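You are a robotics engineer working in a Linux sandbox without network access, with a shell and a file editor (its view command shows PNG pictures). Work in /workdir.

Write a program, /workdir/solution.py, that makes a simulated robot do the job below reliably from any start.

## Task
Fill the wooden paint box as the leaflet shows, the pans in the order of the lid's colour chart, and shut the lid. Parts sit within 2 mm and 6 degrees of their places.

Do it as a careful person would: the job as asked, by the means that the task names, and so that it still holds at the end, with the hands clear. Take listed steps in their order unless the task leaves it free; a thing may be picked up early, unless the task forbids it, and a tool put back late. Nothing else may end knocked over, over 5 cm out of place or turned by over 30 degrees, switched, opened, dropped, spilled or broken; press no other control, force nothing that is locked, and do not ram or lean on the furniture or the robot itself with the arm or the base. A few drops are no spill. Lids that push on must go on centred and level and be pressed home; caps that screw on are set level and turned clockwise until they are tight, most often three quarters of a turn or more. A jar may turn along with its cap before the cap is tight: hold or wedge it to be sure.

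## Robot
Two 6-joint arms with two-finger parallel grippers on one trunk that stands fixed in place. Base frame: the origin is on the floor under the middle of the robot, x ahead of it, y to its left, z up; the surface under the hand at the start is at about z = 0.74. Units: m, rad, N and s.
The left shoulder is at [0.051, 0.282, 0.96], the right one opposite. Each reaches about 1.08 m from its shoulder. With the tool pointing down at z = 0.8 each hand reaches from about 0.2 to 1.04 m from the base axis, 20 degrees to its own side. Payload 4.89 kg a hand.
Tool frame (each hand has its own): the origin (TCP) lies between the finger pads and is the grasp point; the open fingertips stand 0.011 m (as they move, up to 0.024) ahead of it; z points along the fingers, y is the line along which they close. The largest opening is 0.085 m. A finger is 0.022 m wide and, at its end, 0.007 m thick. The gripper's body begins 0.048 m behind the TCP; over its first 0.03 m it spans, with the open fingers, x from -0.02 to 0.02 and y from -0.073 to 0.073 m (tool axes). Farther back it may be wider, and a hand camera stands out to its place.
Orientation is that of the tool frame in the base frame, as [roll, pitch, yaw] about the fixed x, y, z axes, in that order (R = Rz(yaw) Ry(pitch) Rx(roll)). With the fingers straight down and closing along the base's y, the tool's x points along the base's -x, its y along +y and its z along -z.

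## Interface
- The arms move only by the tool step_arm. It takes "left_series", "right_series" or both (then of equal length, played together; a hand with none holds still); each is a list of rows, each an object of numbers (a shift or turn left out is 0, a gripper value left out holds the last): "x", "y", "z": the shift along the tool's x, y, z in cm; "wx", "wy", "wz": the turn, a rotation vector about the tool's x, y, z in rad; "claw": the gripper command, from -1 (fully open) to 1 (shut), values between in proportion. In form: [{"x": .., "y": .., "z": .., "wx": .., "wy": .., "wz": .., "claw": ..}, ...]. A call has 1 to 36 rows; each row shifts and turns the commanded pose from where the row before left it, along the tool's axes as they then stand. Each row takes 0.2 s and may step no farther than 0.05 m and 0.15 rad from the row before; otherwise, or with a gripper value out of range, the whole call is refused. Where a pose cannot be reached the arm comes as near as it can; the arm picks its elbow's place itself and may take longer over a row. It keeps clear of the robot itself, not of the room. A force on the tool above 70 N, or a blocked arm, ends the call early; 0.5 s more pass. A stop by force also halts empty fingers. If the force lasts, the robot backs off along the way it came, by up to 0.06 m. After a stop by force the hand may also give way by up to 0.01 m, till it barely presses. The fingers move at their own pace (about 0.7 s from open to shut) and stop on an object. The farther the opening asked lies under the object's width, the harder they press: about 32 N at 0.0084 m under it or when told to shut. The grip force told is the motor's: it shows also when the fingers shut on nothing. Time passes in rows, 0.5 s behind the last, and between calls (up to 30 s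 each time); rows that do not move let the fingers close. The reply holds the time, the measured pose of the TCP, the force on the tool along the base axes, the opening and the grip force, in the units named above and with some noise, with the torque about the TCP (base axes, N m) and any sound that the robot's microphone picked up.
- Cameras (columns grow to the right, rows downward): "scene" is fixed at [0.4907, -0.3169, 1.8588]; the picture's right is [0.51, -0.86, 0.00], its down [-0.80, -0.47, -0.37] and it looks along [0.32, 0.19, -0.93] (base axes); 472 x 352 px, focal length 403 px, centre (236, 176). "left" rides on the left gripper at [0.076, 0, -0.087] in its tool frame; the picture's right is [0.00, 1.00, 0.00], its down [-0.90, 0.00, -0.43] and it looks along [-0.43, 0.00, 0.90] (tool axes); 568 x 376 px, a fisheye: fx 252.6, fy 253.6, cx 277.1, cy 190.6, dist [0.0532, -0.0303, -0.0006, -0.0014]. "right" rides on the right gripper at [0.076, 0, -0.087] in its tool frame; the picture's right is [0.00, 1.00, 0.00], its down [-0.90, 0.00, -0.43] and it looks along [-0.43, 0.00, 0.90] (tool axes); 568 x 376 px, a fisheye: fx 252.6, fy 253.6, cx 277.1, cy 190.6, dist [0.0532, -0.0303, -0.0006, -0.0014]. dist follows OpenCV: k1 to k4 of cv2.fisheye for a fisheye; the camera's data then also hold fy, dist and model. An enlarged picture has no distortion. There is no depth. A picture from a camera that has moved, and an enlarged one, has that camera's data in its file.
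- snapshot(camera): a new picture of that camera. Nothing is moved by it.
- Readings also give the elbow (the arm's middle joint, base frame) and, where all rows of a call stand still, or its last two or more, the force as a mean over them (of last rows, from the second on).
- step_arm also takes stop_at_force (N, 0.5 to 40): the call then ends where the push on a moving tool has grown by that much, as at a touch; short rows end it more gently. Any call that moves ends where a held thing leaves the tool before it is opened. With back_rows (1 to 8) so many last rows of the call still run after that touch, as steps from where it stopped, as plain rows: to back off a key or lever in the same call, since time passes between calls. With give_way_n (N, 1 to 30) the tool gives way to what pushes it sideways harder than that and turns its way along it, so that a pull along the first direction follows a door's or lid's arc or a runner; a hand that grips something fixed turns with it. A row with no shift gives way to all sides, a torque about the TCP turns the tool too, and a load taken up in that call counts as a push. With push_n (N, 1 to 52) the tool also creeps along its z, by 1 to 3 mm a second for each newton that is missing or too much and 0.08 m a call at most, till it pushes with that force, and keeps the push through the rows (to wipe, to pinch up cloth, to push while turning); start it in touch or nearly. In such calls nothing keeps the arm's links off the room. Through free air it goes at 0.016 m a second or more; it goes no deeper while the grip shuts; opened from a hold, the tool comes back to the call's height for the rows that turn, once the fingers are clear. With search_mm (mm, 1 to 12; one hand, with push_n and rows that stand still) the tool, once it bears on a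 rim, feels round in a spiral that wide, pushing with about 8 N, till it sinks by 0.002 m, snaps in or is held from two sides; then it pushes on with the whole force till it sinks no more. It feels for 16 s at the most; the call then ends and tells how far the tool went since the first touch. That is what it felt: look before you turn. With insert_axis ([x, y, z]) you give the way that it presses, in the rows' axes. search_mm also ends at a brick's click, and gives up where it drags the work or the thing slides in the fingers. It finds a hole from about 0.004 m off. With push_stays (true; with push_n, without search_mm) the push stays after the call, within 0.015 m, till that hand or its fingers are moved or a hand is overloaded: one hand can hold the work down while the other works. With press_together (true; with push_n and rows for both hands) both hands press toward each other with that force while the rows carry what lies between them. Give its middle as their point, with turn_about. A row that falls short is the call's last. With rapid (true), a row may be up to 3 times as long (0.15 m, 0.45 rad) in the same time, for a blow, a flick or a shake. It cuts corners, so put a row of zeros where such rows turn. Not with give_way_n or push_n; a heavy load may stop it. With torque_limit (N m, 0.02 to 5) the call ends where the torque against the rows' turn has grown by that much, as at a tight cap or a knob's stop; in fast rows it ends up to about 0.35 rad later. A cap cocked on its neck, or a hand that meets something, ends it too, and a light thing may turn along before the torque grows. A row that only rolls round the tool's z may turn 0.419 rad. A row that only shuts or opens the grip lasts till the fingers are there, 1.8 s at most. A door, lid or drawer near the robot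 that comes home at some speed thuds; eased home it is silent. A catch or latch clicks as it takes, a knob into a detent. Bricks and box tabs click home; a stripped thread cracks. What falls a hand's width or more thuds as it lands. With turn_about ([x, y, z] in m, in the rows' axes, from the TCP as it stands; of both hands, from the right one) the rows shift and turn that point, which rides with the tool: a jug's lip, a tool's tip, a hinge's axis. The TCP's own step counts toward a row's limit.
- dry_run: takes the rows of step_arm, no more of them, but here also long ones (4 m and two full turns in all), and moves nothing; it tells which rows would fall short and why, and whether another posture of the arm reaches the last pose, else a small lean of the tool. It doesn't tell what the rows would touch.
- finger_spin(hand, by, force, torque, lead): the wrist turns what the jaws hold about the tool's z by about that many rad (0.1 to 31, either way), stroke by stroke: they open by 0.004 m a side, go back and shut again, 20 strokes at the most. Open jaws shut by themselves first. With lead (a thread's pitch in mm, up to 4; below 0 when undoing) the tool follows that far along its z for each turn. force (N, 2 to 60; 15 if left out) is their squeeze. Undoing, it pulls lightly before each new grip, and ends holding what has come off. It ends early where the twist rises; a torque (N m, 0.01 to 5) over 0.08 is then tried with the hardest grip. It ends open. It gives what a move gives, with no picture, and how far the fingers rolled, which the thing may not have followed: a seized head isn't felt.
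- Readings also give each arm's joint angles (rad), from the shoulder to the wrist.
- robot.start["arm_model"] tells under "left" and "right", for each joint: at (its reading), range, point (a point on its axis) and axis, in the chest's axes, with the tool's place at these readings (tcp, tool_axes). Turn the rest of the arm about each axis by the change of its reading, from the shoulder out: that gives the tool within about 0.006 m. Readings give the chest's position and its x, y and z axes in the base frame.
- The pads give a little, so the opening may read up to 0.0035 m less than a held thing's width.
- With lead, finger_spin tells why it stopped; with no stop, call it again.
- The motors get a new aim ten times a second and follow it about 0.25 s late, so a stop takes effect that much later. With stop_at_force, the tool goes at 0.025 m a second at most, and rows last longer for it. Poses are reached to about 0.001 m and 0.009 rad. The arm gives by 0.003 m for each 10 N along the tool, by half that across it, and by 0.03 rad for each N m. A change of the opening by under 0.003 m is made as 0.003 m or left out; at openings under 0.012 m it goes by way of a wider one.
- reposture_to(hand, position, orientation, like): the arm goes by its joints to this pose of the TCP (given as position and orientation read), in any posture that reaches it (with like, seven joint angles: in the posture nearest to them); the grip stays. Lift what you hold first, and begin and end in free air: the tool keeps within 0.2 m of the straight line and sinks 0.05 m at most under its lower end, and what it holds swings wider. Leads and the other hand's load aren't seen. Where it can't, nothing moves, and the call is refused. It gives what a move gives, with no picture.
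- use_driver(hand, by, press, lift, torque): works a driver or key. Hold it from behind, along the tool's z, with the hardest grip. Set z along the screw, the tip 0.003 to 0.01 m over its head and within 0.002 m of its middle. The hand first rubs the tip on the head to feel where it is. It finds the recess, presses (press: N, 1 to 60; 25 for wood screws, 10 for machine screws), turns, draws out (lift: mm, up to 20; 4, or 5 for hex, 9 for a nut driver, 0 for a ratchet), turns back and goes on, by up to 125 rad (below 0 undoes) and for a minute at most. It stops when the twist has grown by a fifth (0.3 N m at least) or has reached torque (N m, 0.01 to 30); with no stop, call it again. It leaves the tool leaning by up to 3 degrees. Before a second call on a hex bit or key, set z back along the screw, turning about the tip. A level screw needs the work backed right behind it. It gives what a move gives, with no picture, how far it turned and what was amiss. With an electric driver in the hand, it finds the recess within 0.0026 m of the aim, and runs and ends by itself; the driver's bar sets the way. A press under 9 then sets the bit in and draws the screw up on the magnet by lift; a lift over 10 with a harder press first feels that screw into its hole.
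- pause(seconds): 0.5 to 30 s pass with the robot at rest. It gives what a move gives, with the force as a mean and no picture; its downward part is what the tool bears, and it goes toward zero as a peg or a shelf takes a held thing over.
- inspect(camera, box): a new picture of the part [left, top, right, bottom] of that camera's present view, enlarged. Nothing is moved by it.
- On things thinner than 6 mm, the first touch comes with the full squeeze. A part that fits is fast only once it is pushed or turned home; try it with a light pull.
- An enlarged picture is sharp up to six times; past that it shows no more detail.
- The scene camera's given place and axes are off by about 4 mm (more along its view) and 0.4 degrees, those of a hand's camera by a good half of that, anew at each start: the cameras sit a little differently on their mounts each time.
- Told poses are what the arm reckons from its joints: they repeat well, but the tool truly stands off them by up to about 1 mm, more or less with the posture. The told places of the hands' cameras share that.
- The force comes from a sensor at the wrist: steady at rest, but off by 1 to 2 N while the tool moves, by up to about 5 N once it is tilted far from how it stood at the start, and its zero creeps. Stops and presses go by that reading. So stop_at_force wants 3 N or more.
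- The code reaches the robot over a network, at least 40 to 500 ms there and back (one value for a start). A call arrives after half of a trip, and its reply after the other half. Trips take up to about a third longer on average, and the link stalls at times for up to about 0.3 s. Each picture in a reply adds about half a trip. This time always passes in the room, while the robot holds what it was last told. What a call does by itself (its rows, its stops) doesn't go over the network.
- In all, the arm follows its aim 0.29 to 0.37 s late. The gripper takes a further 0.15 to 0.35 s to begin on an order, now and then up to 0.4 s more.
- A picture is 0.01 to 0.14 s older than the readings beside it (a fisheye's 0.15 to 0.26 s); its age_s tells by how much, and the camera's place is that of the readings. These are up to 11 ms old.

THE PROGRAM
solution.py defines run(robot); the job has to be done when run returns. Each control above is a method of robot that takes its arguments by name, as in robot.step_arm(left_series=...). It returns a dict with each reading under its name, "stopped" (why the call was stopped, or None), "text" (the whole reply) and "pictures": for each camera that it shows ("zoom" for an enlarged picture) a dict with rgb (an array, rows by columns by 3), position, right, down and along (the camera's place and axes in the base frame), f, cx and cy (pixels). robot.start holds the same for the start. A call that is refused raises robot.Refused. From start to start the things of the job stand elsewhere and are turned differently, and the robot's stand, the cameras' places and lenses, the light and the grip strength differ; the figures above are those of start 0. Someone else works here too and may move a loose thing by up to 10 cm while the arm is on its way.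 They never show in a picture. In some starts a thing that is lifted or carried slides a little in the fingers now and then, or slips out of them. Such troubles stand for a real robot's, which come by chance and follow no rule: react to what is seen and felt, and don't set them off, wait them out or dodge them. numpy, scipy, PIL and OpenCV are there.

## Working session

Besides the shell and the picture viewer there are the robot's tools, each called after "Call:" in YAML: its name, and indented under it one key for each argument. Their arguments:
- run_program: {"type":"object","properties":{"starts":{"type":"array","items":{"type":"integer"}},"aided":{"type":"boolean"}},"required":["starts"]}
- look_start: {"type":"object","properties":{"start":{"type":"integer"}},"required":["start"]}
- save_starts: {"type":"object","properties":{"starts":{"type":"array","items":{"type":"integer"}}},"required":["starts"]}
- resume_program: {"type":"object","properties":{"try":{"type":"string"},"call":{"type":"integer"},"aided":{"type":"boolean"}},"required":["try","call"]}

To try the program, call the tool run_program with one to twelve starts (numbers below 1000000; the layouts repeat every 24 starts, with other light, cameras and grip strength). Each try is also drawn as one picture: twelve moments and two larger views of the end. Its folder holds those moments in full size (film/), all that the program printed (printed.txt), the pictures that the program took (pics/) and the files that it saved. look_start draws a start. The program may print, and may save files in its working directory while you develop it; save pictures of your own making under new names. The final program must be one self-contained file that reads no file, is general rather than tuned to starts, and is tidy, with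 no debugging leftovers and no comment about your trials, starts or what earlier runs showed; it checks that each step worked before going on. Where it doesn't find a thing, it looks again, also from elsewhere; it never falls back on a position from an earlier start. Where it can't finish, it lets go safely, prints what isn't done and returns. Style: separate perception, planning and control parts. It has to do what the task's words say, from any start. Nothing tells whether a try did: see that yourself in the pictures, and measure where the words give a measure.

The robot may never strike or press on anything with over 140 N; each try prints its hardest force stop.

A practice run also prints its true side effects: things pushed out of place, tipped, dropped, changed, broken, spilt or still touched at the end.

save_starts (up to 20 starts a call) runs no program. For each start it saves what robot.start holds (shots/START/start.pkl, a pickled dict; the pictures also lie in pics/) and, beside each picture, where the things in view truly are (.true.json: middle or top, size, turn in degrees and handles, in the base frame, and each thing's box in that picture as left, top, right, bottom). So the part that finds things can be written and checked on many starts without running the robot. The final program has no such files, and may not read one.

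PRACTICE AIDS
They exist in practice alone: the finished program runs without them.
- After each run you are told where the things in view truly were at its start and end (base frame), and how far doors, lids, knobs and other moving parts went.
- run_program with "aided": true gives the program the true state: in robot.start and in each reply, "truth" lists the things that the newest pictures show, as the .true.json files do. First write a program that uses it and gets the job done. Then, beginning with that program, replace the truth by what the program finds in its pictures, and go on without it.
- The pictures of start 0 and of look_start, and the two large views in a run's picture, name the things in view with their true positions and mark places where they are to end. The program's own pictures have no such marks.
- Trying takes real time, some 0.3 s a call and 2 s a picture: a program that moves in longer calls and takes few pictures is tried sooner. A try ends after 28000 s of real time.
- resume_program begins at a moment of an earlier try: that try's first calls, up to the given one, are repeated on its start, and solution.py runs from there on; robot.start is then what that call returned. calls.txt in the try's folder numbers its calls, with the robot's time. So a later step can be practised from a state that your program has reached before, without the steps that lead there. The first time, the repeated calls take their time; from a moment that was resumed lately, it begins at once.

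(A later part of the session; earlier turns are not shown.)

```bash
cd /workdir && cat src/d_planning.py
```

```text
# ----------------------------------------------------------------------------
# Planning
# ----------------------------------------------------------------------------

# --- The arms ---

UPPER_ARM, FOREARM, WRIST_ASIDE, WRIST_AHEAD, WRIST_TO_TCP = 0.425, 0.392, 0.134, 0.1, 0.242
LEAST_BEND, MOST_BEND, MOST_ROLL = 0.2, 2.65, 2.95

# bend: the elbow's angle; roll: the last joint's; links: the middles of balls that cover forearm and wrist.
Posture = namedtuple("Posture", "reached bend roll links")
LINK_RADIUS = 0.047


def shoulder(side):
    return np.array([0.06, 0.42 * SIDES[side], 0.96])


def parked(side):
    return shift(0.4, 0.42 * SIDES[side], 1.0) @ DOWN


def outward(side, point):
    """The level direction from an arm's base to a point."""
    return unit((point - shoulder(side)) * [1, 1, 0])


def posture(side, tools):
    """How an arm stands, elbow up and wrist outward, at each of the tool's poses."""
    pointing = tools[:, :3, 2]
    wrist = place(tools) - WRIST_TO_TCP * pointing
    x, y, _ = (wrist - shoulder(side)).T
    bearing = np.arctan2(y, x) + SIDES[side] * np.arcsin(np.minimum(WRIST_ASIDE / np.hypot(x, y), 1))
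    leftward = np.column_stack([-np.sin(bearing), np.cos(bearing), 0 * bearing])
    ahead = unit(np.cross(pointing, leftward))
    aside = SIDES[side] * leftward
    corner = wrist - WRIST_AHEAD * ahead
    end = corner + WRIST_ASIDE * aside
    span = length(end - shoulder(side))
    bend = np.arccos(np.clip((span ** 2 - UPPER_ARM ** 2 - FOREARM ** 2) / (2 * UPPER_ARM * FOREARM), -1, 1))
    rise = np.arctan2(FOREARM * np.sin(bend), UPPER_ARM + FOREARM * np.cos(bend))[:, None]
    straight = unit(end - shoulder(side))
    elbow = shoulder(side) + UPPER_ARM * (np.cos(rise) * straight + np.sin(rise) * np.cross(straight, leftward))
    roll = np.arctan2((tools[:, :3, 1] * ahead).sum(axis=1), -(tools[:, :3, 0] * ahead).sum(axis=1))
    rods = [(elbow, end, 12), (end + 0.025 * aside, corner, 6), (corner - 0.025 * ahead, wrist, 5),
            (wrist - 0.02 * pointing, wrist + 0.07 * pointing, 4)]
    links = np.concatenate([np.linspace(a, b, count, axis=1) for a, b, count in rods], axis=1)
    return Posture((bend > LEAST_BEND) & (bend < MOST_BEND) & (np.abs(roll) < MOST_ROLL), bend, roll, links)


def stance(side, tool):
    """A tool's pose as place, spin about the vertical and lean; these interpolate within the joints' limits."""
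    pointing = tool[:3, 2]
    lean = unit(np.cross(-Z, pointing)) * np.arccos(np.clip(-pointing[2], -1, 1))
    x, y, _ = outward(side, place(tool))
    straight = np.arctan2(y, x) + 0.2 * SIDES[side]
    spin = straight + wrap(heading(turn(-lean) @ tool @ DOWN) - straight)
    if abs(spin - straight) > 2 and (spin - straight) * posture(side, tool[None]).roll[0] > 0:
        spin -= np.sign(spin - straight) * 2 * np.pi
    return np.r_[place(tool), spin, lean[:2]]


def tools_at(stances):
    leans = Rotation.from_rotvec(np.column_stack([stances[:, 4:], np.zeros(len(stances))]))
    tools = np.tile(np.eye(4), (len(stances), 1, 1))
    tools[:, :3, :3] = (leans * Rotation.from_rotvec(stances[:, 3:4] * Z)).as_matrix() @ DOWN[:3, :3]
    tools[:, :3, 3] = stances[:, :3]
    return tools


def between(start, end, step, turn_step):
    """The tool's poses after the first stance up to the second, no farther apart than the steps."""
    way = end - start
    count = int(max(length(way[:3]) / step, (abs(way[3]) + length(way[4:])) / turn_step)) + 1
    return tools_at(np.linspace(start, end, count + 1)[1:])


def surface_points(block, spacing):
    """Points along the edges of a block."""
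    steps = [np.linspace(-1, 1, int(2 * half / spacing) + 2) for half in block.half]
    grid = np.array(list(itertools.product(*steps)))
    return apply(block.pose, grid[(np.abs(grid) == 1).sum(axis=1) >= 2] * block.half)


@functools.lru_cache(maxsize=None)
def hand_points(millimetres):
    return np.vstack([surface_points(block, 9 * MM if place(block.pose)[2] > -0.015 else 25 * MM)
                      for block in hand_blocks(millimetres * MM)])


# --- Free space ---

class Space:
    """The room that one arm has while the other one is parked."""

    FAR = 0.04
    LOW_GAP, TALL_GAP = 1.5 * MM, 4 * MM
    LOW_TRANSIT, TALL_TRANSIT = 12 * MM, 22 * MM

    def __init__(self, world, side, without=None, lid=True):
        self.side, self.box, self.front = side, world.box, world.front
        other = -SIDES[side]
        self.low = world.part_blocks(without) + [
            BOX.moved(shift(z=-MM) @ world.box), Block.spanning((0, 2), (-2, 2), (0, TABLE - MM))]
        self.tall = world.tall_blocks()[0 if lid else 1:] + [
            Block.spanning((world.back - 0.01, 3), (-2, 2), (0, 2)),
            Block.spanning((0, 2), (-2, world.right + 0.01), (0, 2)),
            Block.spanning((-0.2, 0.47), (0.33 * other, 0.62 * other), (0.96, 1.4))]

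    def gaps(self, tools, width, load=None):
        """The arm's posture, and the least distance from low and from tall things, at each pose."""
        arm = posture(self.side, tools)
        points = hand_points(round(width / MM))
        if load is not None:
            points = np.vstack([points, surface_points(load, 12 * MM)])
        cloud = points @ tools[:, :3, :3].transpose(0, 2, 1) + place(tools)[:, None]

        def nearest(blocks):
            gap = np.full(len(tools), self.FAR)
            for block in blocks:
                extent = np.abs(block.pose[:3, :3]) @ block.half + self.FAR
                close = np.nonzero(block.distance(place(tools)) < 0.19)[0]
                rows, columns = np.nonzero((np.abs(cloud[close] - place(block.pose)) < extent).all(axis=-1))
                np.minimum.at(gap, close[rows], block.distance(cloud[close[rows], columns]))
            return gap

        links = np.min([block.distance(arm.links).min(axis=1) for block in self.tall], axis=0) - LINK_RADIUS
        return arm, nearest(self.low), np.minimum(nearest(self.tall), links)

    def cost(self, tools, width, load=None):
        """How awkward these poses are for the arm; infinite if it can't take them all."""
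        tools = np.array(tools)
        if not posture(self.side, tools).reached.all():
            return np.inf
        arm, low, tall = self.gaps(tools, width, load)
        if low.min() < self.LOW_GAP or tall.min() < self.TALL_GAP:
            return np.inf
        return 25 * max(0.6 - arm.bend.min(), 0) ** 2 + 80 * max(0.02 - tall.min(), 0) + 0.1 * np.abs(arm.roll).max()

    def just_allows(self, tools, width):
        """Tells whether the arm can take these poses, if with less room to spare than a plan leaves."""
        arm, low, tall = self.gaps(np.array(tools), width)
        return arm.bend.min() > LEAST_BEND / 2 and low.min() > -0.5 * MM and tall.min() > MM

    def waypoints(self, start, goal):
        """Stances that a route may pass: round the box, and near and above both of its ends."""
        ends = np.array([start, goal])
        places = [apply(self.box, [x, y, 0]) for x in (-0.24, 0, 0.24) for y in (-0.14, -0.02, 0.13, 0.31)]
        places += [end[:3] - back * outward(self.side, end[:3]) for end in ends for back in (0, 0.12, 0.25)]
        places = np.maximum(places, [self.front + 0.04, -np.inf, 0])
        found = [start, goal]
        for end, tool in zip(ends, tools_at(ends)):
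            found += [end + np.r_[move, 0, 0, 0] for move in (0.03 * Z, -0.05 * tool[:3, 2], -0.12 * tool[:3, 2])]
            found += [end + np.r_[s * 0.07 * self.box[:3, i], 0, 0, 0] for i in (0, 1) for s in (-1, 1)]
        for point, height in itertools.product(places, (0.83, 1.0)):
            share = length(point[:2] - start[:2]) / (length(point[:2] - ends[:, :2]).sum() + 1e-9)
            away = np.cross(outward(self.side, point), Z)[:2]
            for spin in {round(start[3] + part * (goal[3] - start[3]), 1) for part in (share, round(share))}:
                options = np.array([np.r_[point[:2], height, spin, lean * away] for lean in (0, 0.25, 0.5)])
                found += list(options[posture(self.side, tools_at(options)).bend > 0.55][:1])
        return np.array(found)

    def route(self, start, goal, width, load=None):
        """The poses of a clear way from start to goal, with a load low over the table; None if there is none."""
        nodes = self.waypoints(stance(self.side, start), stance(self.side, goal))
        _, low_ends, tall_ends = self.gaps(np.array([start, goal]), width, load)

        def roomy(tools):
            arm, low, tall = self.gaps(tools, width, load)
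            ease = 0.15 * length(place(tools)[:, None] - np.array([place(start), place(goal)])) - 2 * MM
            return ((arm.bend > 0.8 * LEAST_BEND) & (arm.bend < MOST_BEND) & (np.abs(arm.roll) < MOST_ROLL + 0.05)
                    & (low >= np.minimum((low_ends + ease).min(axis=1), self.LOW_TRANSIT))
                    & (tall >= np.minimum((tall_ends + ease).min(axis=1), self.TALL_TRANSIT)))

        nodes = np.vstack([nodes[:2], nodes[2:][roomy(tools_at(nodes[2:]))]])
        apart = nodes[:, None] - nodes
        costs = length(apart[..., :3]) + 0.03 * length(apart[..., 3:]) + 0.01
        if load is not None:
            fall = np.maximum(nodes[:, 2] - 0.85, 0) + TABLE * (nodes[:, 0] < self.front + 0.03)
            costs *= 1 + 12 * np.maximum(fall[:, None], fall)
        came_from, queue = {}, [(0.0, 0.0, 0, 0)]
        while queue and 1 not in came_from:
            _, spent, node, parent = heapq.heappop(queue)
            if node in came_from or not all(roomy(between(nodes[parent], nodes[node], step, 9 * step)).all()
                                            for step in (0.06, 0.015)):
                continue
            came_from[node] = parent
            for other in set(range(len(nodes))) - set(came_from):
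                total = spent + costs[node, other]
                heapq.heappush(queue, (total + costs[other, 1], total, other, node))
        if 1 not in came_from:
            return None
        poses, node = [], 1
        while node:
            leg = list(between(nodes[came_from[node]], nodes[node], 0.04 if load is None else 0.025, 0.14))
            poses, node = leg + leg[-1:] + poses, came_from[node]
        return poses


# --- Grasps ---

PAD_CORNER, PAD_FLAT = 5 * MM, 6 * MM
STAND_OFF, HOVER, MOST_DROP = 0.045, 0.014, 0.003

# tool: its pose in the part's frame; width: the part's between the pads; opening: the fingers' on the way in.
Grasp = namedtuple("Grasp", "tool width opening cost")
# spot: where on the table the part is put down for a new grasp; None if it goes into its well.
Transfer = namedtuple("Transfer", "side grasp seat spot cost")


class Hold(namedtuple("Hold", "part grasp pose eye tool")):
    """A part in the fingers: its pose as it was seen from the eye, and the tool's as they shut on it."""

    def in_hand(self, rise=0.0):
        """The part's pose in the tool's frame, if things show to this arm so much higher than they are."""
        sight = self.eye - place(self.pose)
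        off = inverse(self.tool) @ shift(*sight * rise / sight[2]) @ self.pose @ self.grasp.tool
        return shift(*place(off) * [1, 0, 1]) @ turn(turn_vector(off) * Y) @ inverse(self.grasp.tool)


def make_grasp(kind, spin, tilt, depth, play, cost=0.0):
    """A grasp from above; the tool is spun about the part's z and tilted about the line between the pads."""
    long, wide, high = kind.size
    width = wide if kind is CUP else wide * abs(np.cos(spin)) + long * abs(np.sin(spin))
    pivot = high / 2 - depth + PAD_CORNER + PAD_FLAT * abs(np.sin(tilt))
    tool = shift(z=pivot) @ turn(spin * Z) @ turn(-tilt * Y) @ DOWN @ shift(z=PAD_CORNER - tip_reach(width))
    return Grasp(tool, width, width + 2 * play, cost + (tilt / (18 * DEG)) ** 2)


def holds(kind, depth):
    """How deep the fingers go, with how much play, and at what cost: the usual way and those for tight places."""
    return [(depth, 6 * MM, 0), (depth, 3 * MM, 1.2), (8.5 * MM if kind is BRUSH else 5.5 * MM, 3 * MM, 4)]


@functools.lru_cache(maxsize=None)
def seating_grasps(kind):
    """The grasps with which a part goes into its well, the handiest first."""
    spins = range(0, 360, 15 if kind is CUP else 180)
    return sorted((make_grasp(kind, spin * DEG, tilt * DEG, *hold) for spin in spins for tilt in range(-35, 36, 5)
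                   for hold in holds(kind, kind.grip_depth)), key=lambda grasp: grasp.cost)


@functools.lru_cache(maxsize=None)
def fetching_grasps(kind):
    """The grasps with which a part can be fetched out of an awkward place, the handiest first."""
    grasps = []
    for spin in range(0, 360, {BRUSH: 180, CUP: 15}.get(kind, 5)):
        skew = 0 if kind is CUP else abs(wrap(spin, 90))
        tilts = (0, 10, 20, 30, 38, 45, 50) if spin % 15 == 0 else (45, 50)
        grasps += [make_grasp(kind, spin * DEG, tilt * DEG, depth, play, cost + 3 * (skew > 0) + skew / 10)
                   for tilt in {*tilts, *np.negative(tilts)} for depth, play, cost in holds(kind, 11 * MM)]
    return sorted(grasps, key=lambda grasp: grasp.cost)


def approach(tool):
    """The poses on the way in to a grasp, from where the hand looks at the part."""
    return [tool @ shift(z=-back) for back in np.linspace(STAND_OFF, 0, 4)]


def lift(tool, kind, pose):
    """The poses on the way out with a part; out of a well it goes straight up."""
    up = shift(z=kind.well_depth + 0.012 if place(pose)[2] > BOX_TOP - 0.005 else 0.004) @ tool
    return [up @ shift(z=-back) for back in np.linspace(0, 0.04, 3)]


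def descent(tool, height):
    """The poses on the way down to where a part of this height may be let go."""
    return [shift(z=up) @ tool for up in np.linspace(height + HOVER, MOST_DROP, 3)]


def pick_cost(space, kind, pose, grasp):
    tool = pose @ grasp.tool
    cost = space.cost(approach(tool), grasp.opening)
    if cost < np.inf:
        cost = max(cost, space.cost(lift(tool, kind, pose), grasp.width))
    return cost


def release_opening(width):
    return width + 7 * MM


def put_cost(space, kind, target, grasp):
    return space.cost(descent(target @ grasp.tool, kind.size[2]), release_opening(grasp.width))


def seats(part):
    """The poses in the box's frame that all put a part rightly into its well."""
    step = part.kind.period or 15 * DEG
    return [part.seat @ turn(angle * Z) for angle in np.arange(0, 2 * np.pi - 1e-6, step)]


class Seating:
    """Tells for one part which seat suits a grasp best."""

    def __init__(self, world, part):
        self.kind, self.box, self.seats, self.costs = part.kind, world.box, seats(part), {}
        self.spaces = {side: Space(world, side, part) for side in SIDES}

    def cost(self, side, grasp, seat):
        key = side, (np.round(seat @ grasp.tool, 4) + 0.0).tobytes()
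        if key not in self.costs:
            self.costs[key] = put_cost(self.spaces[side], self.kind, self.box @ seat, grasp)
        return self.costs[key]

    def transfer(self, side, grasp):
        seat = min(self.seats, key=lambda seat: self.cost(side, grasp, seat))
        return Transfer(side, grasp, seat, None, grasp.cost + self.cost(side, grasp, seat))


def best_pick(world, part, pose, grasps, complete, most=np.inf):
    """The cheapest transfer that begins with one of the grasps at this pose; None if none costs less than most.

    complete makes a transfer of an arm and a grasp.
    """
    spaces, best = {side: Space(world, side, part) for side in SIDES}, None
    for grasp, side in itertools.product(grasps, SIDES):
        if grasp.cost >= most:
            break
        across = (pose @ grasp.tool)[:3, 0]
        cost = 2 * sum(arm == side and tool[:3, 0] @ across > 0.95 for arm, tool in part.misses)
        cost += pick_cost(spaces[side], part.kind, pose, grasp)
        if cost + grasp.cost < most:
            transfer = complete(side, grasp)
            if cost + transfer.cost < most:
                best, most = transfer._replace(cost=cost + transfer.cost), cost + transfer.cost
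    return best


def plan_seating(world, part):
    """How one arm can take a part from where it lies straight into its well; None if neither can."""
    return best_pick(world, part, part.pose, seating_grasps(part.kind), Seating(world, part).transfer)


def free_spots(world, part, near):
    """Places on the table with room all round for a part while the lid is open, the handiest first."""
    room = part.kind.size[0] / 2 + 0.04
    spots = np.array([(x, y, TABLE + part.kind.size[2] / 2) for x in np.arange(world.front + 0.03 + room, 0.9, 0.03)
                      for y in np.arange(max(world.right + 0.28, -0.45), 0.42, 0.03)])
    opened = replace(world, lid=LID_OPEN)
    for block in world.part_blocks(part) + [BOX.moved(world.box)]:
        spots = spots[block.distance(spots) > room]
    for block in opened.tall_blocks():
        spots = spots[np.minimum(block.distance(spots), block.distance(spots + 0.15 * Z)) > room + 0.04]
    return spots[np.argsort(length(spots - near) + 0.7 * length(spots - place(world.box)) + spots[:, 0])]


def plan_spot(world, part, side, grasp, pose):
    """Where on the table an arm can put a part that is now at this pose, so that it can be seated from there."""
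    opened, space, fresh = replace(world, lid=LID_OPEN), Space(world, side, part), replace(part, misses=[])
    opened.parts = [other for other in world.parts if other is not part]
    seating, grasps = Seating(opened, fresh), seating_grasps(part.kind)
    most = 2 + min(seating.transfer(arm, each).cost for arm in SIDES for each in grasps)
    for spot in free_spots(world, part, place(pose))[:150]:
        choices = []
        for angle in np.arange(-6, 6) * 30 * DEG:
            target = shift(*spot) @ turn((heading(pose) + angle) * Z)
            choices.append((put_cost(space, part.kind, target, grasp) + 0.1 * abs(angle), target))
        for cost, target in sorted(choices, key=lambda choice: choice[0])[:1 if part.kind is CUP else None]:
            if cost < 2 and best_pick(opened, fresh, target, grasps, seating.transfer, most):
                return target
    return None


def plan_fetch(world, part):
    """How one arm can take a part to a place from which it can be seated; None if neither can."""
    fetch = best_pick(world, part, part.pose, fetching_grasps(part.kind),
                      lambda side, grasp: Transfer(side, grasp, None, None, grasp.cost))
    spot = fetch and plan_spot(world, part, fetch.side, fetch.grasp, part.pose)
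    return None if spot is None else fetch._replace(spot=spot)


def plan_transfer(world, part):
    """The next move for a part, or None; it goes into its well only while the lid is wide open."""
    return world.lid > LID_OPEN - 10 * DEG and plan_seating(world, part) or plan_fetch(world, part)


def lid_for(world, part):
    """The angle at which the lid has to stand so that a part can be taken handily; None if none helps."""
    best, most = None, np.inf
    for angle, trouble in ((LID_OPEN, 0), (LID_UPRIGHT, 8), (LID_FORWARD, 14)):
        transfer = plan_transfer(replace(world, lid=angle), part) if trouble < most else None
        if transfer and transfer.cost + trouble < most:
            best, most = angle, transfer.cost + trouble
    return best


# --- The lid ---

LID_BITE, LID_PLAY = 10 * MM, 10 * MM

Swing = namedtuple("Swing", "side tools widths")


def cage(box, angle, along, lean, tilt, flipped):
    """The tool's pose and opening that take the lid's free edge loosely between the fingers.

    lean tips the tool about the hinge's direction, tilt about the line between its pads.
    """
    slant = angle - np.pi / 2 + lean
    edge = apply(lid_pose(np.eye(4), angle), [(along, -LID.half[1], z) for z in (0, 2 * LID.half[2])])
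    axes = turn(lean * X)
    across, up = axes[:3, 1], axes[:3, 2]
    level = (edge @ up).min() - LID_BITE - 0.7 * LID_PLAY * abs(np.tan(slant))
    cuts = np.r_[edge @ across, edge @ across - (edge @ up - level) * np.tan(slant)]
    width = np.ptp(cuts) + LID_PLAY
    pivot = along * X + (cuts.min() + cuts.max()) / 2 * across + (level + PAD_CORNER + PAD_FLAT * abs(np.sin(tilt))) * up
    hold = turn(-tilt * Y) @ turn(flipped * np.pi * Z) @ DOWN @ shift(z=PAD_CORNER - tip_reach(min(width, WIDE_OPEN)))
    return box @ shift(*pivot) @ axes @ hold, width


def swing_for(world, side, angles, *hold):
    """A swing of the lid through these angles with one hold on it, and its cost."""
    tools, widths = zip(*(cage(world.box, angle, *hold) for angle in angles))
    swing = Swing(side, [tools[0] @ shift(z=-STAND_OFF), *tools, tools[-1] @ shift(z=-STAND_OFF)],
                  [widths[0], *widths, widths[-1]])
    if max(widths) > WIDE_OPEN or not posture(side, np.array(swing.tools)).reached.all():
        return swing, np.inf
    space, cost = Space(world, side, lid=False), 0.0
    for tool, width, angle in zip(swing.tools, swing.widths, [angles[0], *angles, angles[-1]]):
        lid, points = LID.moved(lid_pose(world.box, angle)), hand_points(round(width / MM))
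        body = apply(tool, points[points[:, 2] < -0.03])
        if lid.distance(body).min() < 8 * MM or lid.distance(posture(side, tool[None]).links).min() < 0.06:
            return swing, np.inf
        cost = max(cost, space.cost([tool], width))
    return swing, cost


def plan_swings(world, goal):
    """Ways to lead the lid to an angle, the best first. Near shut the fingers have to let it go."""
    found = []
    goal = min(goal + np.sign(goal - world.lid) * LID_PLAY / (4 * LID.half[1]), LID_OPEN)
    for side, along, lean, tilt, flipped in itertools.product(
            SIDES, (-0.085, -0.045, 0.045, 0.085), np.arange(-20, 31, 10) * DEG, np.arange(-30, 31, 15) * DEG, (0, 1)):
        last = max(goal, 45 * DEG - lean, 20 * DEG)
        hold = along, lean, tilt, flipped
        ends = [cage(world.box, angle, *hold)[0] for angle in (world.lid, last)]
        if last <= max(goal, LID_SINKING) and posture(side, np.array(ends)).reached.all():
            cost = swing_for(world, side, np.linspace(world.lid, last, 5), *hold)[1]
            slant = max(world.lid, last) - np.pi / 2 + lean
            cost += (tilt / (18 * DEG)) ** 2 + (slant / (35 * DEG)) ** 2 + 3 * (last - goal) + 5 * abs(along)
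            found.append((cost, side, last, hold))
    for cost, side, last, hold in sorted(found):
        if cost < np.inf:
            angles = np.linspace(world.lid, last, 2 + int(abs(world.lid - last) / (2.5 * DEG)))
            swing, cost = swing_for(world, side, angles, *hold)
            if cost < np.inf:
                yield swing


# --- Places to look from, and to press at ---

def survey_poses(side, leaflet):
    """Poses high above the table from which an arm's camera takes in its half of it."""
    depths = [(0.58, 0.0), (0.76, 0.1), (0.88, 0.35)]
    outer, inner = {"left": (0.32, 0.06), "right": (-0.42, -0.18)}[side]
    tools = [shift(x, y, 0.99) @ turn(-tilt * Y) @ DOWN
             for y, way in ((outer, depths), (inner, depths[::-1])) for x, tilt in way]
    return [tool for tool in tools if leaflet is None or leaflet_blocks(leaflet)[0].distance(place(tool)) > 0.06]


def table_cells(world):
    """Places all over the table at which the top of a loose part may be."""
    cells = np.array([(x, y, TABLE + 0.016) for x in np.arange(world.front + 0.03, world.back - 0.1, 0.02)
                      for y in np.arange(max(world.right + 0.05, -0.7), 0.6, 0.02)])
    for block in [BOX.moved(world.box), *leaflet_blocks(world.leaflet)]:
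        cells = cells[block.distance(cells) > 0.025]
    return cells


def aimed_poses(point, distance):
    """Poses of the tool that point at a spot from this distance, and how far each leans."""
    stances = np.array([np.r_[point, spin * DEG, lean[:2]] for lean in leans(15, 30, 45) for spin in range(0, 360, 45)])
    return tools_at(stances) @ shift(z=-distance), length(stances[:, 4:])


def handiest(world, tools, costs, width, arms):
    """Those of the poses that an arm can take, each with that arm; arms tells where each tool is now."""
    found = []
    for side, now in arms.items():
        arm, roll = posture(side, tools), posture(side, now[None]).roll
        total = (costs + 25 * np.maximum(0.6 - arm.bend, 0) ** 2 + 0.15 * np.abs(arm.roll - roll)
                 + 1.5 * length(place(tools) - place(now)))
        found += [(total[i], side, i) for i in np.nonzero(arm.reached & (total < np.inf))[0]]
    for _, side, i in sorted(found):
        _, low, tall = Space(world, side).gaps(tools[i:i + 1], width)
        if min(low[0], tall[0]) > 0.02:
            yield side, tools[i]


def plan_looks(world, points, arms, facing=Z):
    """Arms and poses from which a hand's camera sees points on a face turned that way, the best first."""
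    middle = points.mean(axis=0)
    tools, slants = (np.concatenate(column) for column in zip(*(aimed_poses(middle, far) for far in (0.12, 0.22))))
    eyes = place(tools @ hand_blocks(WIDE_OPEN)[-1].pose)
    squarely = unit(eyes - middle) @ facing
    costs = (slants / (25 * DEG)) ** 2 + 8 * (1 - squarely) + 5 * length(eyes - middle)
    for block in world.tall_blocks():
        costs[block.hides(eyes[:, None], points).any(axis=1) | (squarely < 0.58)] = np.inf
    return handiest(world, tools, costs, WIDE_OPEN, arms)


def plan_presses(world, point, arms):
    """Arms and poses from which the shut fingertips go straight down onto a point, the best first."""
    tools, slants = aimed_poses(point + 0.03 * Z, tip_reach(0))
    return handiest(world, tools, (slants / (20 * DEG)) ** 2, 0, arms)


def lowest_point(tool, width):
    return apply(tool, hand_points(round(width / MM)))[:, 2].min()
```

```bash
cd /workdir && cat src/e_control.py dev/debug_tail.py dev/drop_tail.py dev/rp.py
```

```text
# ----------------------------------------------------------------------------
# Control
# ----------------------------------------------------------------------------

class Setback(Exception):
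    """A step didn't work out; it may be tried again."""


class Arm:
    """One arm with its gripper and its camera."""

    CLOSE_UP, FINGERS = [170, 80, 390, 300], [140, 110, 420, 340]
    BOTH_ENDS = [180, 0, 380, 200], [180, 160, 380, 360]
    MOST_ROWS, MOST_SHIFT, MOST_TURN = 36, 0.045, 0.145

    def __init__(self, robot, side):
        self.robot, self.side = robot, side
        model, picture = robot.start["arm_model"][side], robot.start["pictures"][side]
        axes = Rotation.from_matrix(np.transpose(model["tool_axes"])).as_matrix()
        tool = frame(axes, robot.start[f"{side}_position"])
        self.mount = self.told_mount = inverse(tool) @ camera_pose(picture)
        self.balance = white_balance(picture)
        self.read(robot.start)
        self.path = self.tool[None]

    def read(self, reply):
        axes = Rotation.from_euler("xyz", reply[f"{self.side}_orientation"]).as_matrix()
        self.tool = frame(axes, reply[f"{self.side}_position"])
        self.width = reply[f"{self.side}_width"]
        self.force = np.array(reply[f"{self.side}_contact_force"])

    def play(self, rows, **options):
        """Plays rows; tells why they were stopped, or None."""
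        for first in range(0, len(rows), self.MOST_ROWS):
            try:
                reply = self.robot.step_arm(**{f"{self.side}_series": rows[first:first + self.MOST_ROWS]}, **options)
            except self.robot.Refused as refusal:
                raise Setback(f"a move was refused: {refusal}") from refusal
            self.read(reply)
            if "left the tool" in (reply["stopped"] or ""):
                raise Setback("a part slipped out of the fingers")
            if reply["stopped"]:
                return reply["stopped"]
        return None

    @staticmethod
    def claw(width):
        return {} if width is None else {"claw": float(np.clip(1 - 2 * width / WIDE_OPEN, -1, 1))}

    def rows(self, tools, widths, most_shift):
        """The rows that lead through the poses and then let the arm come to rest."""
        rows = []
        for start, end, width in zip([self.tool, *tools], tools, itertools.chain(widths, itertools.repeat(None))):
            way = inverse(start) @ end
            count = int(max(length(place(way)) / most_shift, length(turn_vector(way)) / self.MOST_TURN)) + 1
            rotation = turn_vector(way) / count
            for i in range(count):
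                step = np.r_[100 * apply(turn(-i * rotation), place(way) / count), rotation]
                rows.append(dict(zip(("x", "y", "z", "wx", "wy", "wz"), step.tolist()), **self.claw(width)))
        return rows + [{"x": 0.0}] * 2

    def move(self, tools, widths=(), most_shift=MOST_SHIFT):
        """Moves through free air."""
        self.path = np.array([self.tool, *tools])
        stopped = self.play(self.rows(tools, widths, most_shift))
        if stopped:
            raise Setback(f"the {self.side} arm was stopped: {stopped}")

    def feel(self, tools, force, widths=(), most_shift=5 * MM):
        """Moves slowly until it meets this force; tells whether it did."""
        self.path = np.array([self.tool, *tools])
        return bool(self.play(self.rows(tools, widths, most_shift), stop_at_force=force))

    def wiggle_down(self):
        """Feels round for the hole on whose rim the held part bears, and pushes it in."""
        self.play([{"x": 0.0}] * 3, push_n=10, search_mm=3, insert_axis=(-self.tool[2, :3]).tolist())

    def shortly_before(self):
        """Where the tool was when what stopped it happened: the arm runs on for about two rows."""
        nearest = np.abs(self.path - self.tool).sum(axis=(1, 2)).argmin()
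        return place(self.path[max(nearest - 2, 0)])

    def grip(self, width):
        self.play([self.claw(width)])

    def look(self, box=None):
        if box is None:
            picture = self.robot.snapshot(camera=self.side)["pictures"][self.side]
        else:
            picture = self.robot.inspect(camera=self.side, box=box)["pictures"]["zoom"]
        self.tool = frame((camera_pose(picture) @ inverse(self.told_mount))[:3, :3], place(self.tool))
        hand = [block.grown(0.7 * MM).moved(self.tool) for block in hand_blocks(self.width)[:-1]]
        return View(picture, self.tool @ self.mount, self.balance, self.tool, hand)

    def look_at(self, kind):
        """Enlarged views that take in a part of this kind at the fingertips."""
        return [self.look(box) for box in (self.BOTH_ENDS if kind is BRUSH else [self.CLOSE_UP])]

    def calibrate(self):
        """Finds how the camera sits on its mount, unless that is known by now."""
        if self.mount is self.told_mount:
            mount = calibrated_mount(self.look(self.FINGERS), self.width)
            self.mount = self.mount if mount is None else mount


class Rig:
    """Both arms; one works while the other is parked."""

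    def __init__(self, robot):
        self.arms = {side: Arm(robot, side) for side in SIDES}
        self.arm = self.arms["left"]

    def tools(self):
        return {side: arm.tool for side, arm in self.arms.items()}

    def glide(self, side, goal):
        """Moves an arm straight to a pose, high above everything."""
        self.arm = self.arms[side]
        self.arm.move(between(stance(side, self.arm.tool), stance(side, goal), 0.04, 0.14), [WIDE_OPEN])

    def go(self, world, side, goal, width, load=None):
        """Moves an arm to a pose by a clear way; empty fingers open or shut to the width meanwhile."""
        if side != self.arm.side:
            self.park(world)
            self.arm = self.arms[side]
        route = Space(world, side).route(self.arm.tool, goal, width, load)
        if route is None:
            raise Setback(f"the {side} arm has no clear way")
        self.arm.move(route, [] if load else [width])
        return self.arm

    def go_to_any(self, world, choices, width):
        """Moves an arm to the first of the choices that it has a way to; None if there is none."""
        for side, tool in itertools.islice(choices, 5):
            if Space(world, side).route(self.arms[side].tool, tool, width) is not None:
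                return self.go(world, side, tool, width)
        return None

    def park(self, world):
        if length(place(self.arm.tool) - place(parked(self.arm.side))) > 0.02:
            self.go(world, self.arm.side, parked(self.arm.side), self.arm.width)


# ======== debug harness (development builds only) ========
import pickle as _pickle, time as _time, traceback as _tb
_LOG, _T = [], {"t": 0.0, "truth": {}}
_LINES = []
def _say(*a):
    _LINES.append(f"[{len(_LOG)} {_T['t']:.0f}s] " + " ".join(str(x) for x in a))
    if _T.get("echo"): _print(_LINES[-1])
_print = print
def print(*a):
    _say("PRINT", *a)
    if not _T.get("echo") and "dropped" not in str(a): _print(f"[{len(_LOG)}]", *a)
def _six(p):
    return "(%s | %s)" % (" ".join(f"{v:.1f}" for v in place(p) / MM), " ".join(f"{v:.1f}" for v in turn_vector(p) / DEG))
class _Recorder:
    def __init__(self, robot):
        self._r, self.start, self.Refused = robot, robot.start, robot.Refused
        self._keep("start", {}, robot.start)
    def _keep(self, name, args, reply):
        r = dict(reply)
        r["pictures"] = {c: {k: v for k, v in p.items() if k != "rgb"} for c, p in (reply.get("pictures") or {}).items()}
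        _LOG.append((name, args, r))
        _T["t"] = reply.get("t", _T["t"])
        for t in reply.get("truth") or []:
            _T["truth"][t["name"]] = t
        if reply.get("stopped"): _say("STOP", reply["stopped"][11:70])
        for l in (reply.get("text") or "").split("\n"):
            if l.startswith("heard"): _say(l)
    def __getattr__(self, name):
        def call(**args):
            reply = getattr(self._r, name)(**args)
            self._keep(name, args, reply)
            if _T["t"] > 1800 or _T.get("search") and len(_LOG) > _T["search"] + 25: raise RuntimeError("debug abort")
            return reply
        return call
_FITS = []
_fit = fit
def fit(*a, **k):
    r = _fit(*a, **k); _FITS.append((a, r)); del _FITS[:-60]; return r
def _trace(owner, name, show):
    old = owner[name] if isinstance(owner, dict) else getattr(owner, name)
    def new(*a, **k):
        del _FITS[:]
        r = old(*a, **k)
        _say(name, show(r, *a))
        if _T.get("hook"): _T["hook"](name, a, r)
        return r
    owner.__setitem__(name, new) if isinstance(owner, dict) else setattr(owner, name, new)
def _before(owner, name, show):
    old = getattr(owner, name)
    def new(*a, **k):
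        _say(name.upper(), show(*a))
        return old(*a, **k)
    setattr(owner, name, new)
def _sup(): return "sup " + " ".join(f"{r.support:.2f}" for _, r in _FITS[:2]) + (f" max {max(r.support for _, r in _FITS):.2f}" if len(_FITS) > 2 else "")
def _xy(p): return f"{place(p)[0]/MM:.1f},{place(p)[1]/MM:.1f},{place(p)[2]/MM:.1f}@{heading(p)/DEG:.1f}"
_G = globals()
_trace(_G, "calibrated_mount", lambda r, v, w: _sup() + (" None" if r is None else _six(inverse(inverse(v.tool) @ v.pose) @ r)))
_trace(_G, "find_box", lambda r, *a: r is not None and _xy(r))
_trace(_G, "read_chart", lambda r, *a: "usual" if r == list(PAINTS) else r)
_trace(_G, "fit_box", lambda r, v, w, *a: _sup() + (" None" if r is None else " " + _six(inverse(w.box) @ r) + " " + _xy(r)))
_trace(_G, "fit_held", lambda r, v, k, g: _sup() + (" None" if r is None else " " + _six(inverse(g) @ r)))
def _true(p):
    T = _T["truth"]; t = [t for n, t in T.items() if n.endswith(p.name)]; b = T.get("wooden paint box")
    if not t or not b: return ""
    return " true " + str(np.round((apply(inverse(shift(*b["centre"][:2], BOX_TOP) @ turn(heading(_T["box"]) * Z)), t[0]["centre"]) - place(p.seat)) / MM, 1))
_trace(_G, "fit_seated", lambda r, v, w, b, p: _T.update(box=b) or f"{p.name} {r is not None} " + _sup() + " " + _six(inverse(b @ p.seat) @ _FITS[0][1].pose) + _true(p))
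_trace(_G, "lid_angle", lambda r, *a: f"{r and r/DEG} " + _sup())
_trace(_G, "distinct", lambda r, *a: "; ".join(f"{s.name} {_xy(s.pose)} q{s.quality:.0f}" for s in r))
_before(Job, "pick", lambda j, p, t: f"{p.name} {t.side} tilt {np.arccos(-t.grasp.tool[2,2])/DEG:.0f} w{t.grasp.width/MM:.0f} o{t.grasp.opening/MM:.0f} {'fetch' if t.spot is not None else ''}")
_before(Job, "release", lambda j, p: f"off {_six(inverse(p @ j.held[1].tool) @ j.rig.arm.tool)} w {j.rig.arm.width/MM:.1f} F {j.rig.arm.force}")
_before(Job, "lead_lid", lambda j, g: f"{j.world.lid/DEG:.0f} -> {g/DEG:.0f}")
_before(Job, "search", lambda j, p: _T.update(search=len(_LOG)) or f"{p.name} {p.last_seen.round(3)}")
_trace(Job, "search", lambda r, j, p: _T.update(search=0) or _xy(p.pose))
_trace(_G, "find_fallen", lambda r, *a: (_sup() if _FITS else "") + (" None" if r is None else f" {_xy(r)} tilt {np.arccos(r[2,2])/DEG:.0f}"))
_trace(Arm, "wiggle_down", lambda r, a: " / ".join(l for l in _LOG[-1][2]["text"].split("\n") if not l.startswith(("left_", "right_", "chest", "t:", "left j", "right j"))))
_run = run
def run(robot):
    t = _time.process_time()
    try:
        _run(_Recorder(robot))
    except Exception:
        print(_tb.format_exc()[-25 if 'debug abort' in _tb.format_exc() else -700:])
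    finally:
        if not _T.get("echo"):
            _pickle.dump(_LOG, open("log.pkl", "wb"))
            open("trace.txt", "w").write("\n".join(_LINES) + "\n")
        _print(f"cpu {_time.process_time() - t:.0f}s sim {_T['t']:.0f}s calls {len(_LOG)}")

# ---- lets parts go on purpose, to practise the recovery ----
_RNG = np.random.default_rng()
_move = Arm.move
_carry = Job.carry
def _carry_dropping(job, target):
    _T["drop"] = _RNG.random() < DROP_RATE and job.held.part
    _T["world"] = job.world
    try: return _carry(job, target)
    finally: _T["drop"] = None
Job.carry = _carry_dropping
def _move_dropping(arm, tools, widths=(), most_shift=Arm.MOST_SHIFT):
    part = _T.get("drop")
    if not part: return _move(arm, tools, widths, most_shift)
    W = _T["world"]; P = place(np.array(tools)) * [1, 1, 0] + 0.75 * Z
    near = np.min([b.distance(P) for b in [BOX.moved(W.box)] + W.part_blocks()], axis=0) < 0.015
    weight = 0.02 + near * (length(np.diff(P, axis=0, prepend=P[:1])) > 0.003)
    k = _RNG.choice(len(tools), p=weight / weight.sum())
    arm.path = np.array([arm.tool, *tools])
    arm.play(arm.rows(tools[:k + 3], [None] * max(k - 1, 0) + [arm.width + 6 * MM], most_shift))
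    arm.robot.pause(seconds=1)
    _T["truth"].clear()
    arm.robot.snapshot(camera=arm.side)
    t = [t for n, t in _T["truth"].items() if n.endswith(part.name)]
    _say("DROP", part.name, "from", np.round(apply(inverse(W.box), place(tools[k])) / MM), "to", t and (np.round(apply(inverse(W.box), t[0]["centre"]) / MM), "abs", t[0]["centre"], "yaw", t[0]["yaw"], "tilt", t[0]["tilt"]))
    raise Setback("dropped")
Arm.move = _move_dropping
"""Offline helpers: load a run's views, replay a run."""
import pickle,glob,os,sys,time
from PIL import Image
for _f in sorted(glob.glob('/workdir/src/*.py')): exec(compile(open(_f).read(),_f,'exec'))
np.set_printoptions(precision=3,suppress=True,linewidth=200)
sys.path.insert(0,'/workdir/dev');from mont import mont
def load(run):
    run=glob.glob(f'/workdir/runs/{run}')[0]
    L=pickle.load(open(run+'/log.pkl','rb'));F=sorted(f for f in glob.glob(run+'/pics/*.png') if '/000_' not in f);k=0
    for n,a,r in L:
        for c,p in r['pictures'].items():
            if n=='start': p['file']=f'{run}/pics/000_{c}.png'
            else: p['file']=F[k] if k<len(F) else None;k+=1
    return L
def filled(r):
    return dict(r,pictures={c:dict(p,rgb=np.array(Image.open(p['file']).convert('RGB'))) for c,p in r['pictures'].items()})
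class Fake:
    Refused=ValueError
    def __init__(s,L): s.L=L;s.i=1;s.start=filled(L[0][2])
    def __getattr__(s,name):
        def call(**k):
            n,a,r=s.L[s.i];s.i+=1
            assert n==name and set(a)==set(k),('diverged',s.i,n,name,list(a),list(k))
            return filled(r)
        return call
class Run:
    def __init__(s,name):
        s.L=load(name);s.f=Fake(s.L);s.arms={h:Arm(s.f,h) for h in SIDES};s.trace=open(glob.glob(f'/workdir/runs/{name}')[0]+'/trace.txt').read().split('\n')
        for i,(n,a,r) in enumerate(s.L):
            if n=='inspect' and a['box']==Arm.FINGERS: s.prep(i+1).calibrate()
    def prep(s,n):
        a=s.L[n-1][1];arm=s.arms[a['camera']]
        arm.read([r for m,_,r in s.L[:n] if m in('step_arm','start')][-1]);s.f.i=n-1;return arm
    def view(s,n): return s.prep(n).look(s.L[n-1][1].get('box'))
    def pics(s,a=0,b=9999): return [i+1 for i,(n,_,_) in enumerate(s.L) if n in('inspect','snapshot') and a<=i+1<=b]
    def world(s,n):
        import re
        box=None;seated=set()
        for l in s.trace:
            m=re.match(r'\[(\d+) ',l)
            if not m or int(m[1])>n: continue
            q=re.search(r'(?:find_box|fit_box).* (\S+),(\S+),(\S+)@(\S+)$',l)
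            if q: box=shift(*(float(q[i])*MM for i in(1,2,3)))@turn(float(q[4])*DEG*Z)
            q=re.search(r'(?:sits_well|fit_seated) (.*) True',l)
            if q: seated.add(q[1])
        W=World(.45,1.25,-.8,shift(1.3,-.9,TABLE),box)
        for nm,k,w in [(c+' pan',PAN,w) for c,w in zip(PAINTS,PAN_WELLS)]+[(k.name,k,w) for k,w in OTHER_WELLS.items()]:
            W.parts.append(Part(nm,k,shift(*w,k.size[2]/2-k.well_depth),None,None,nm in seated))
        return W
def six(p): return "(%s | %s)" % (" ".join(f"{v:.1f}" for v in place(p) / MM), " ".join(f"{v:.1f}" for v in turn_vector(p) / DEG))
def draw(v,items=(),scale=1,crop=None,gain=1,blockers=()):
    im=cv2.resize(np.clip(v.rgb*gain,0,255).astype(np.uint8)[...,::-1],None,fx=scale,fy=scale,interpolation=cv2.INTER_CUBIC)
    for outline,pose in items:
        tol=max(.45*MM,1.4*v.pixel_size(place(pose)))
        for g in outline(apply(inverse(pose),v.eye)):
            P,A,O=find_edges(v,pose,g,1.5*tol,blockers)
            for p,o in zip(v.project(apply(pose,P)),O):
                cv2.circle(im,tuple(np.round((p+.5)*scale-.5).astype(int).tolist()),1,(0,255,0) if abs(o)<tol else (0,0,255),-1)
    if crop is not None:
        c=(v.project(crop[0])*scale).astype(int);w,h=crop[1:];x=max(0,min(c[0]-w//2,im.shape[1]-w));y=max(0,min(c[1]-h//2,im.shape[0]-h));im=im[y:y+h,x:x+w]
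    return im
def show(ims,cols=3): cv2.imwrite('/workdir/view/m.png',mont(ims,cols))
```

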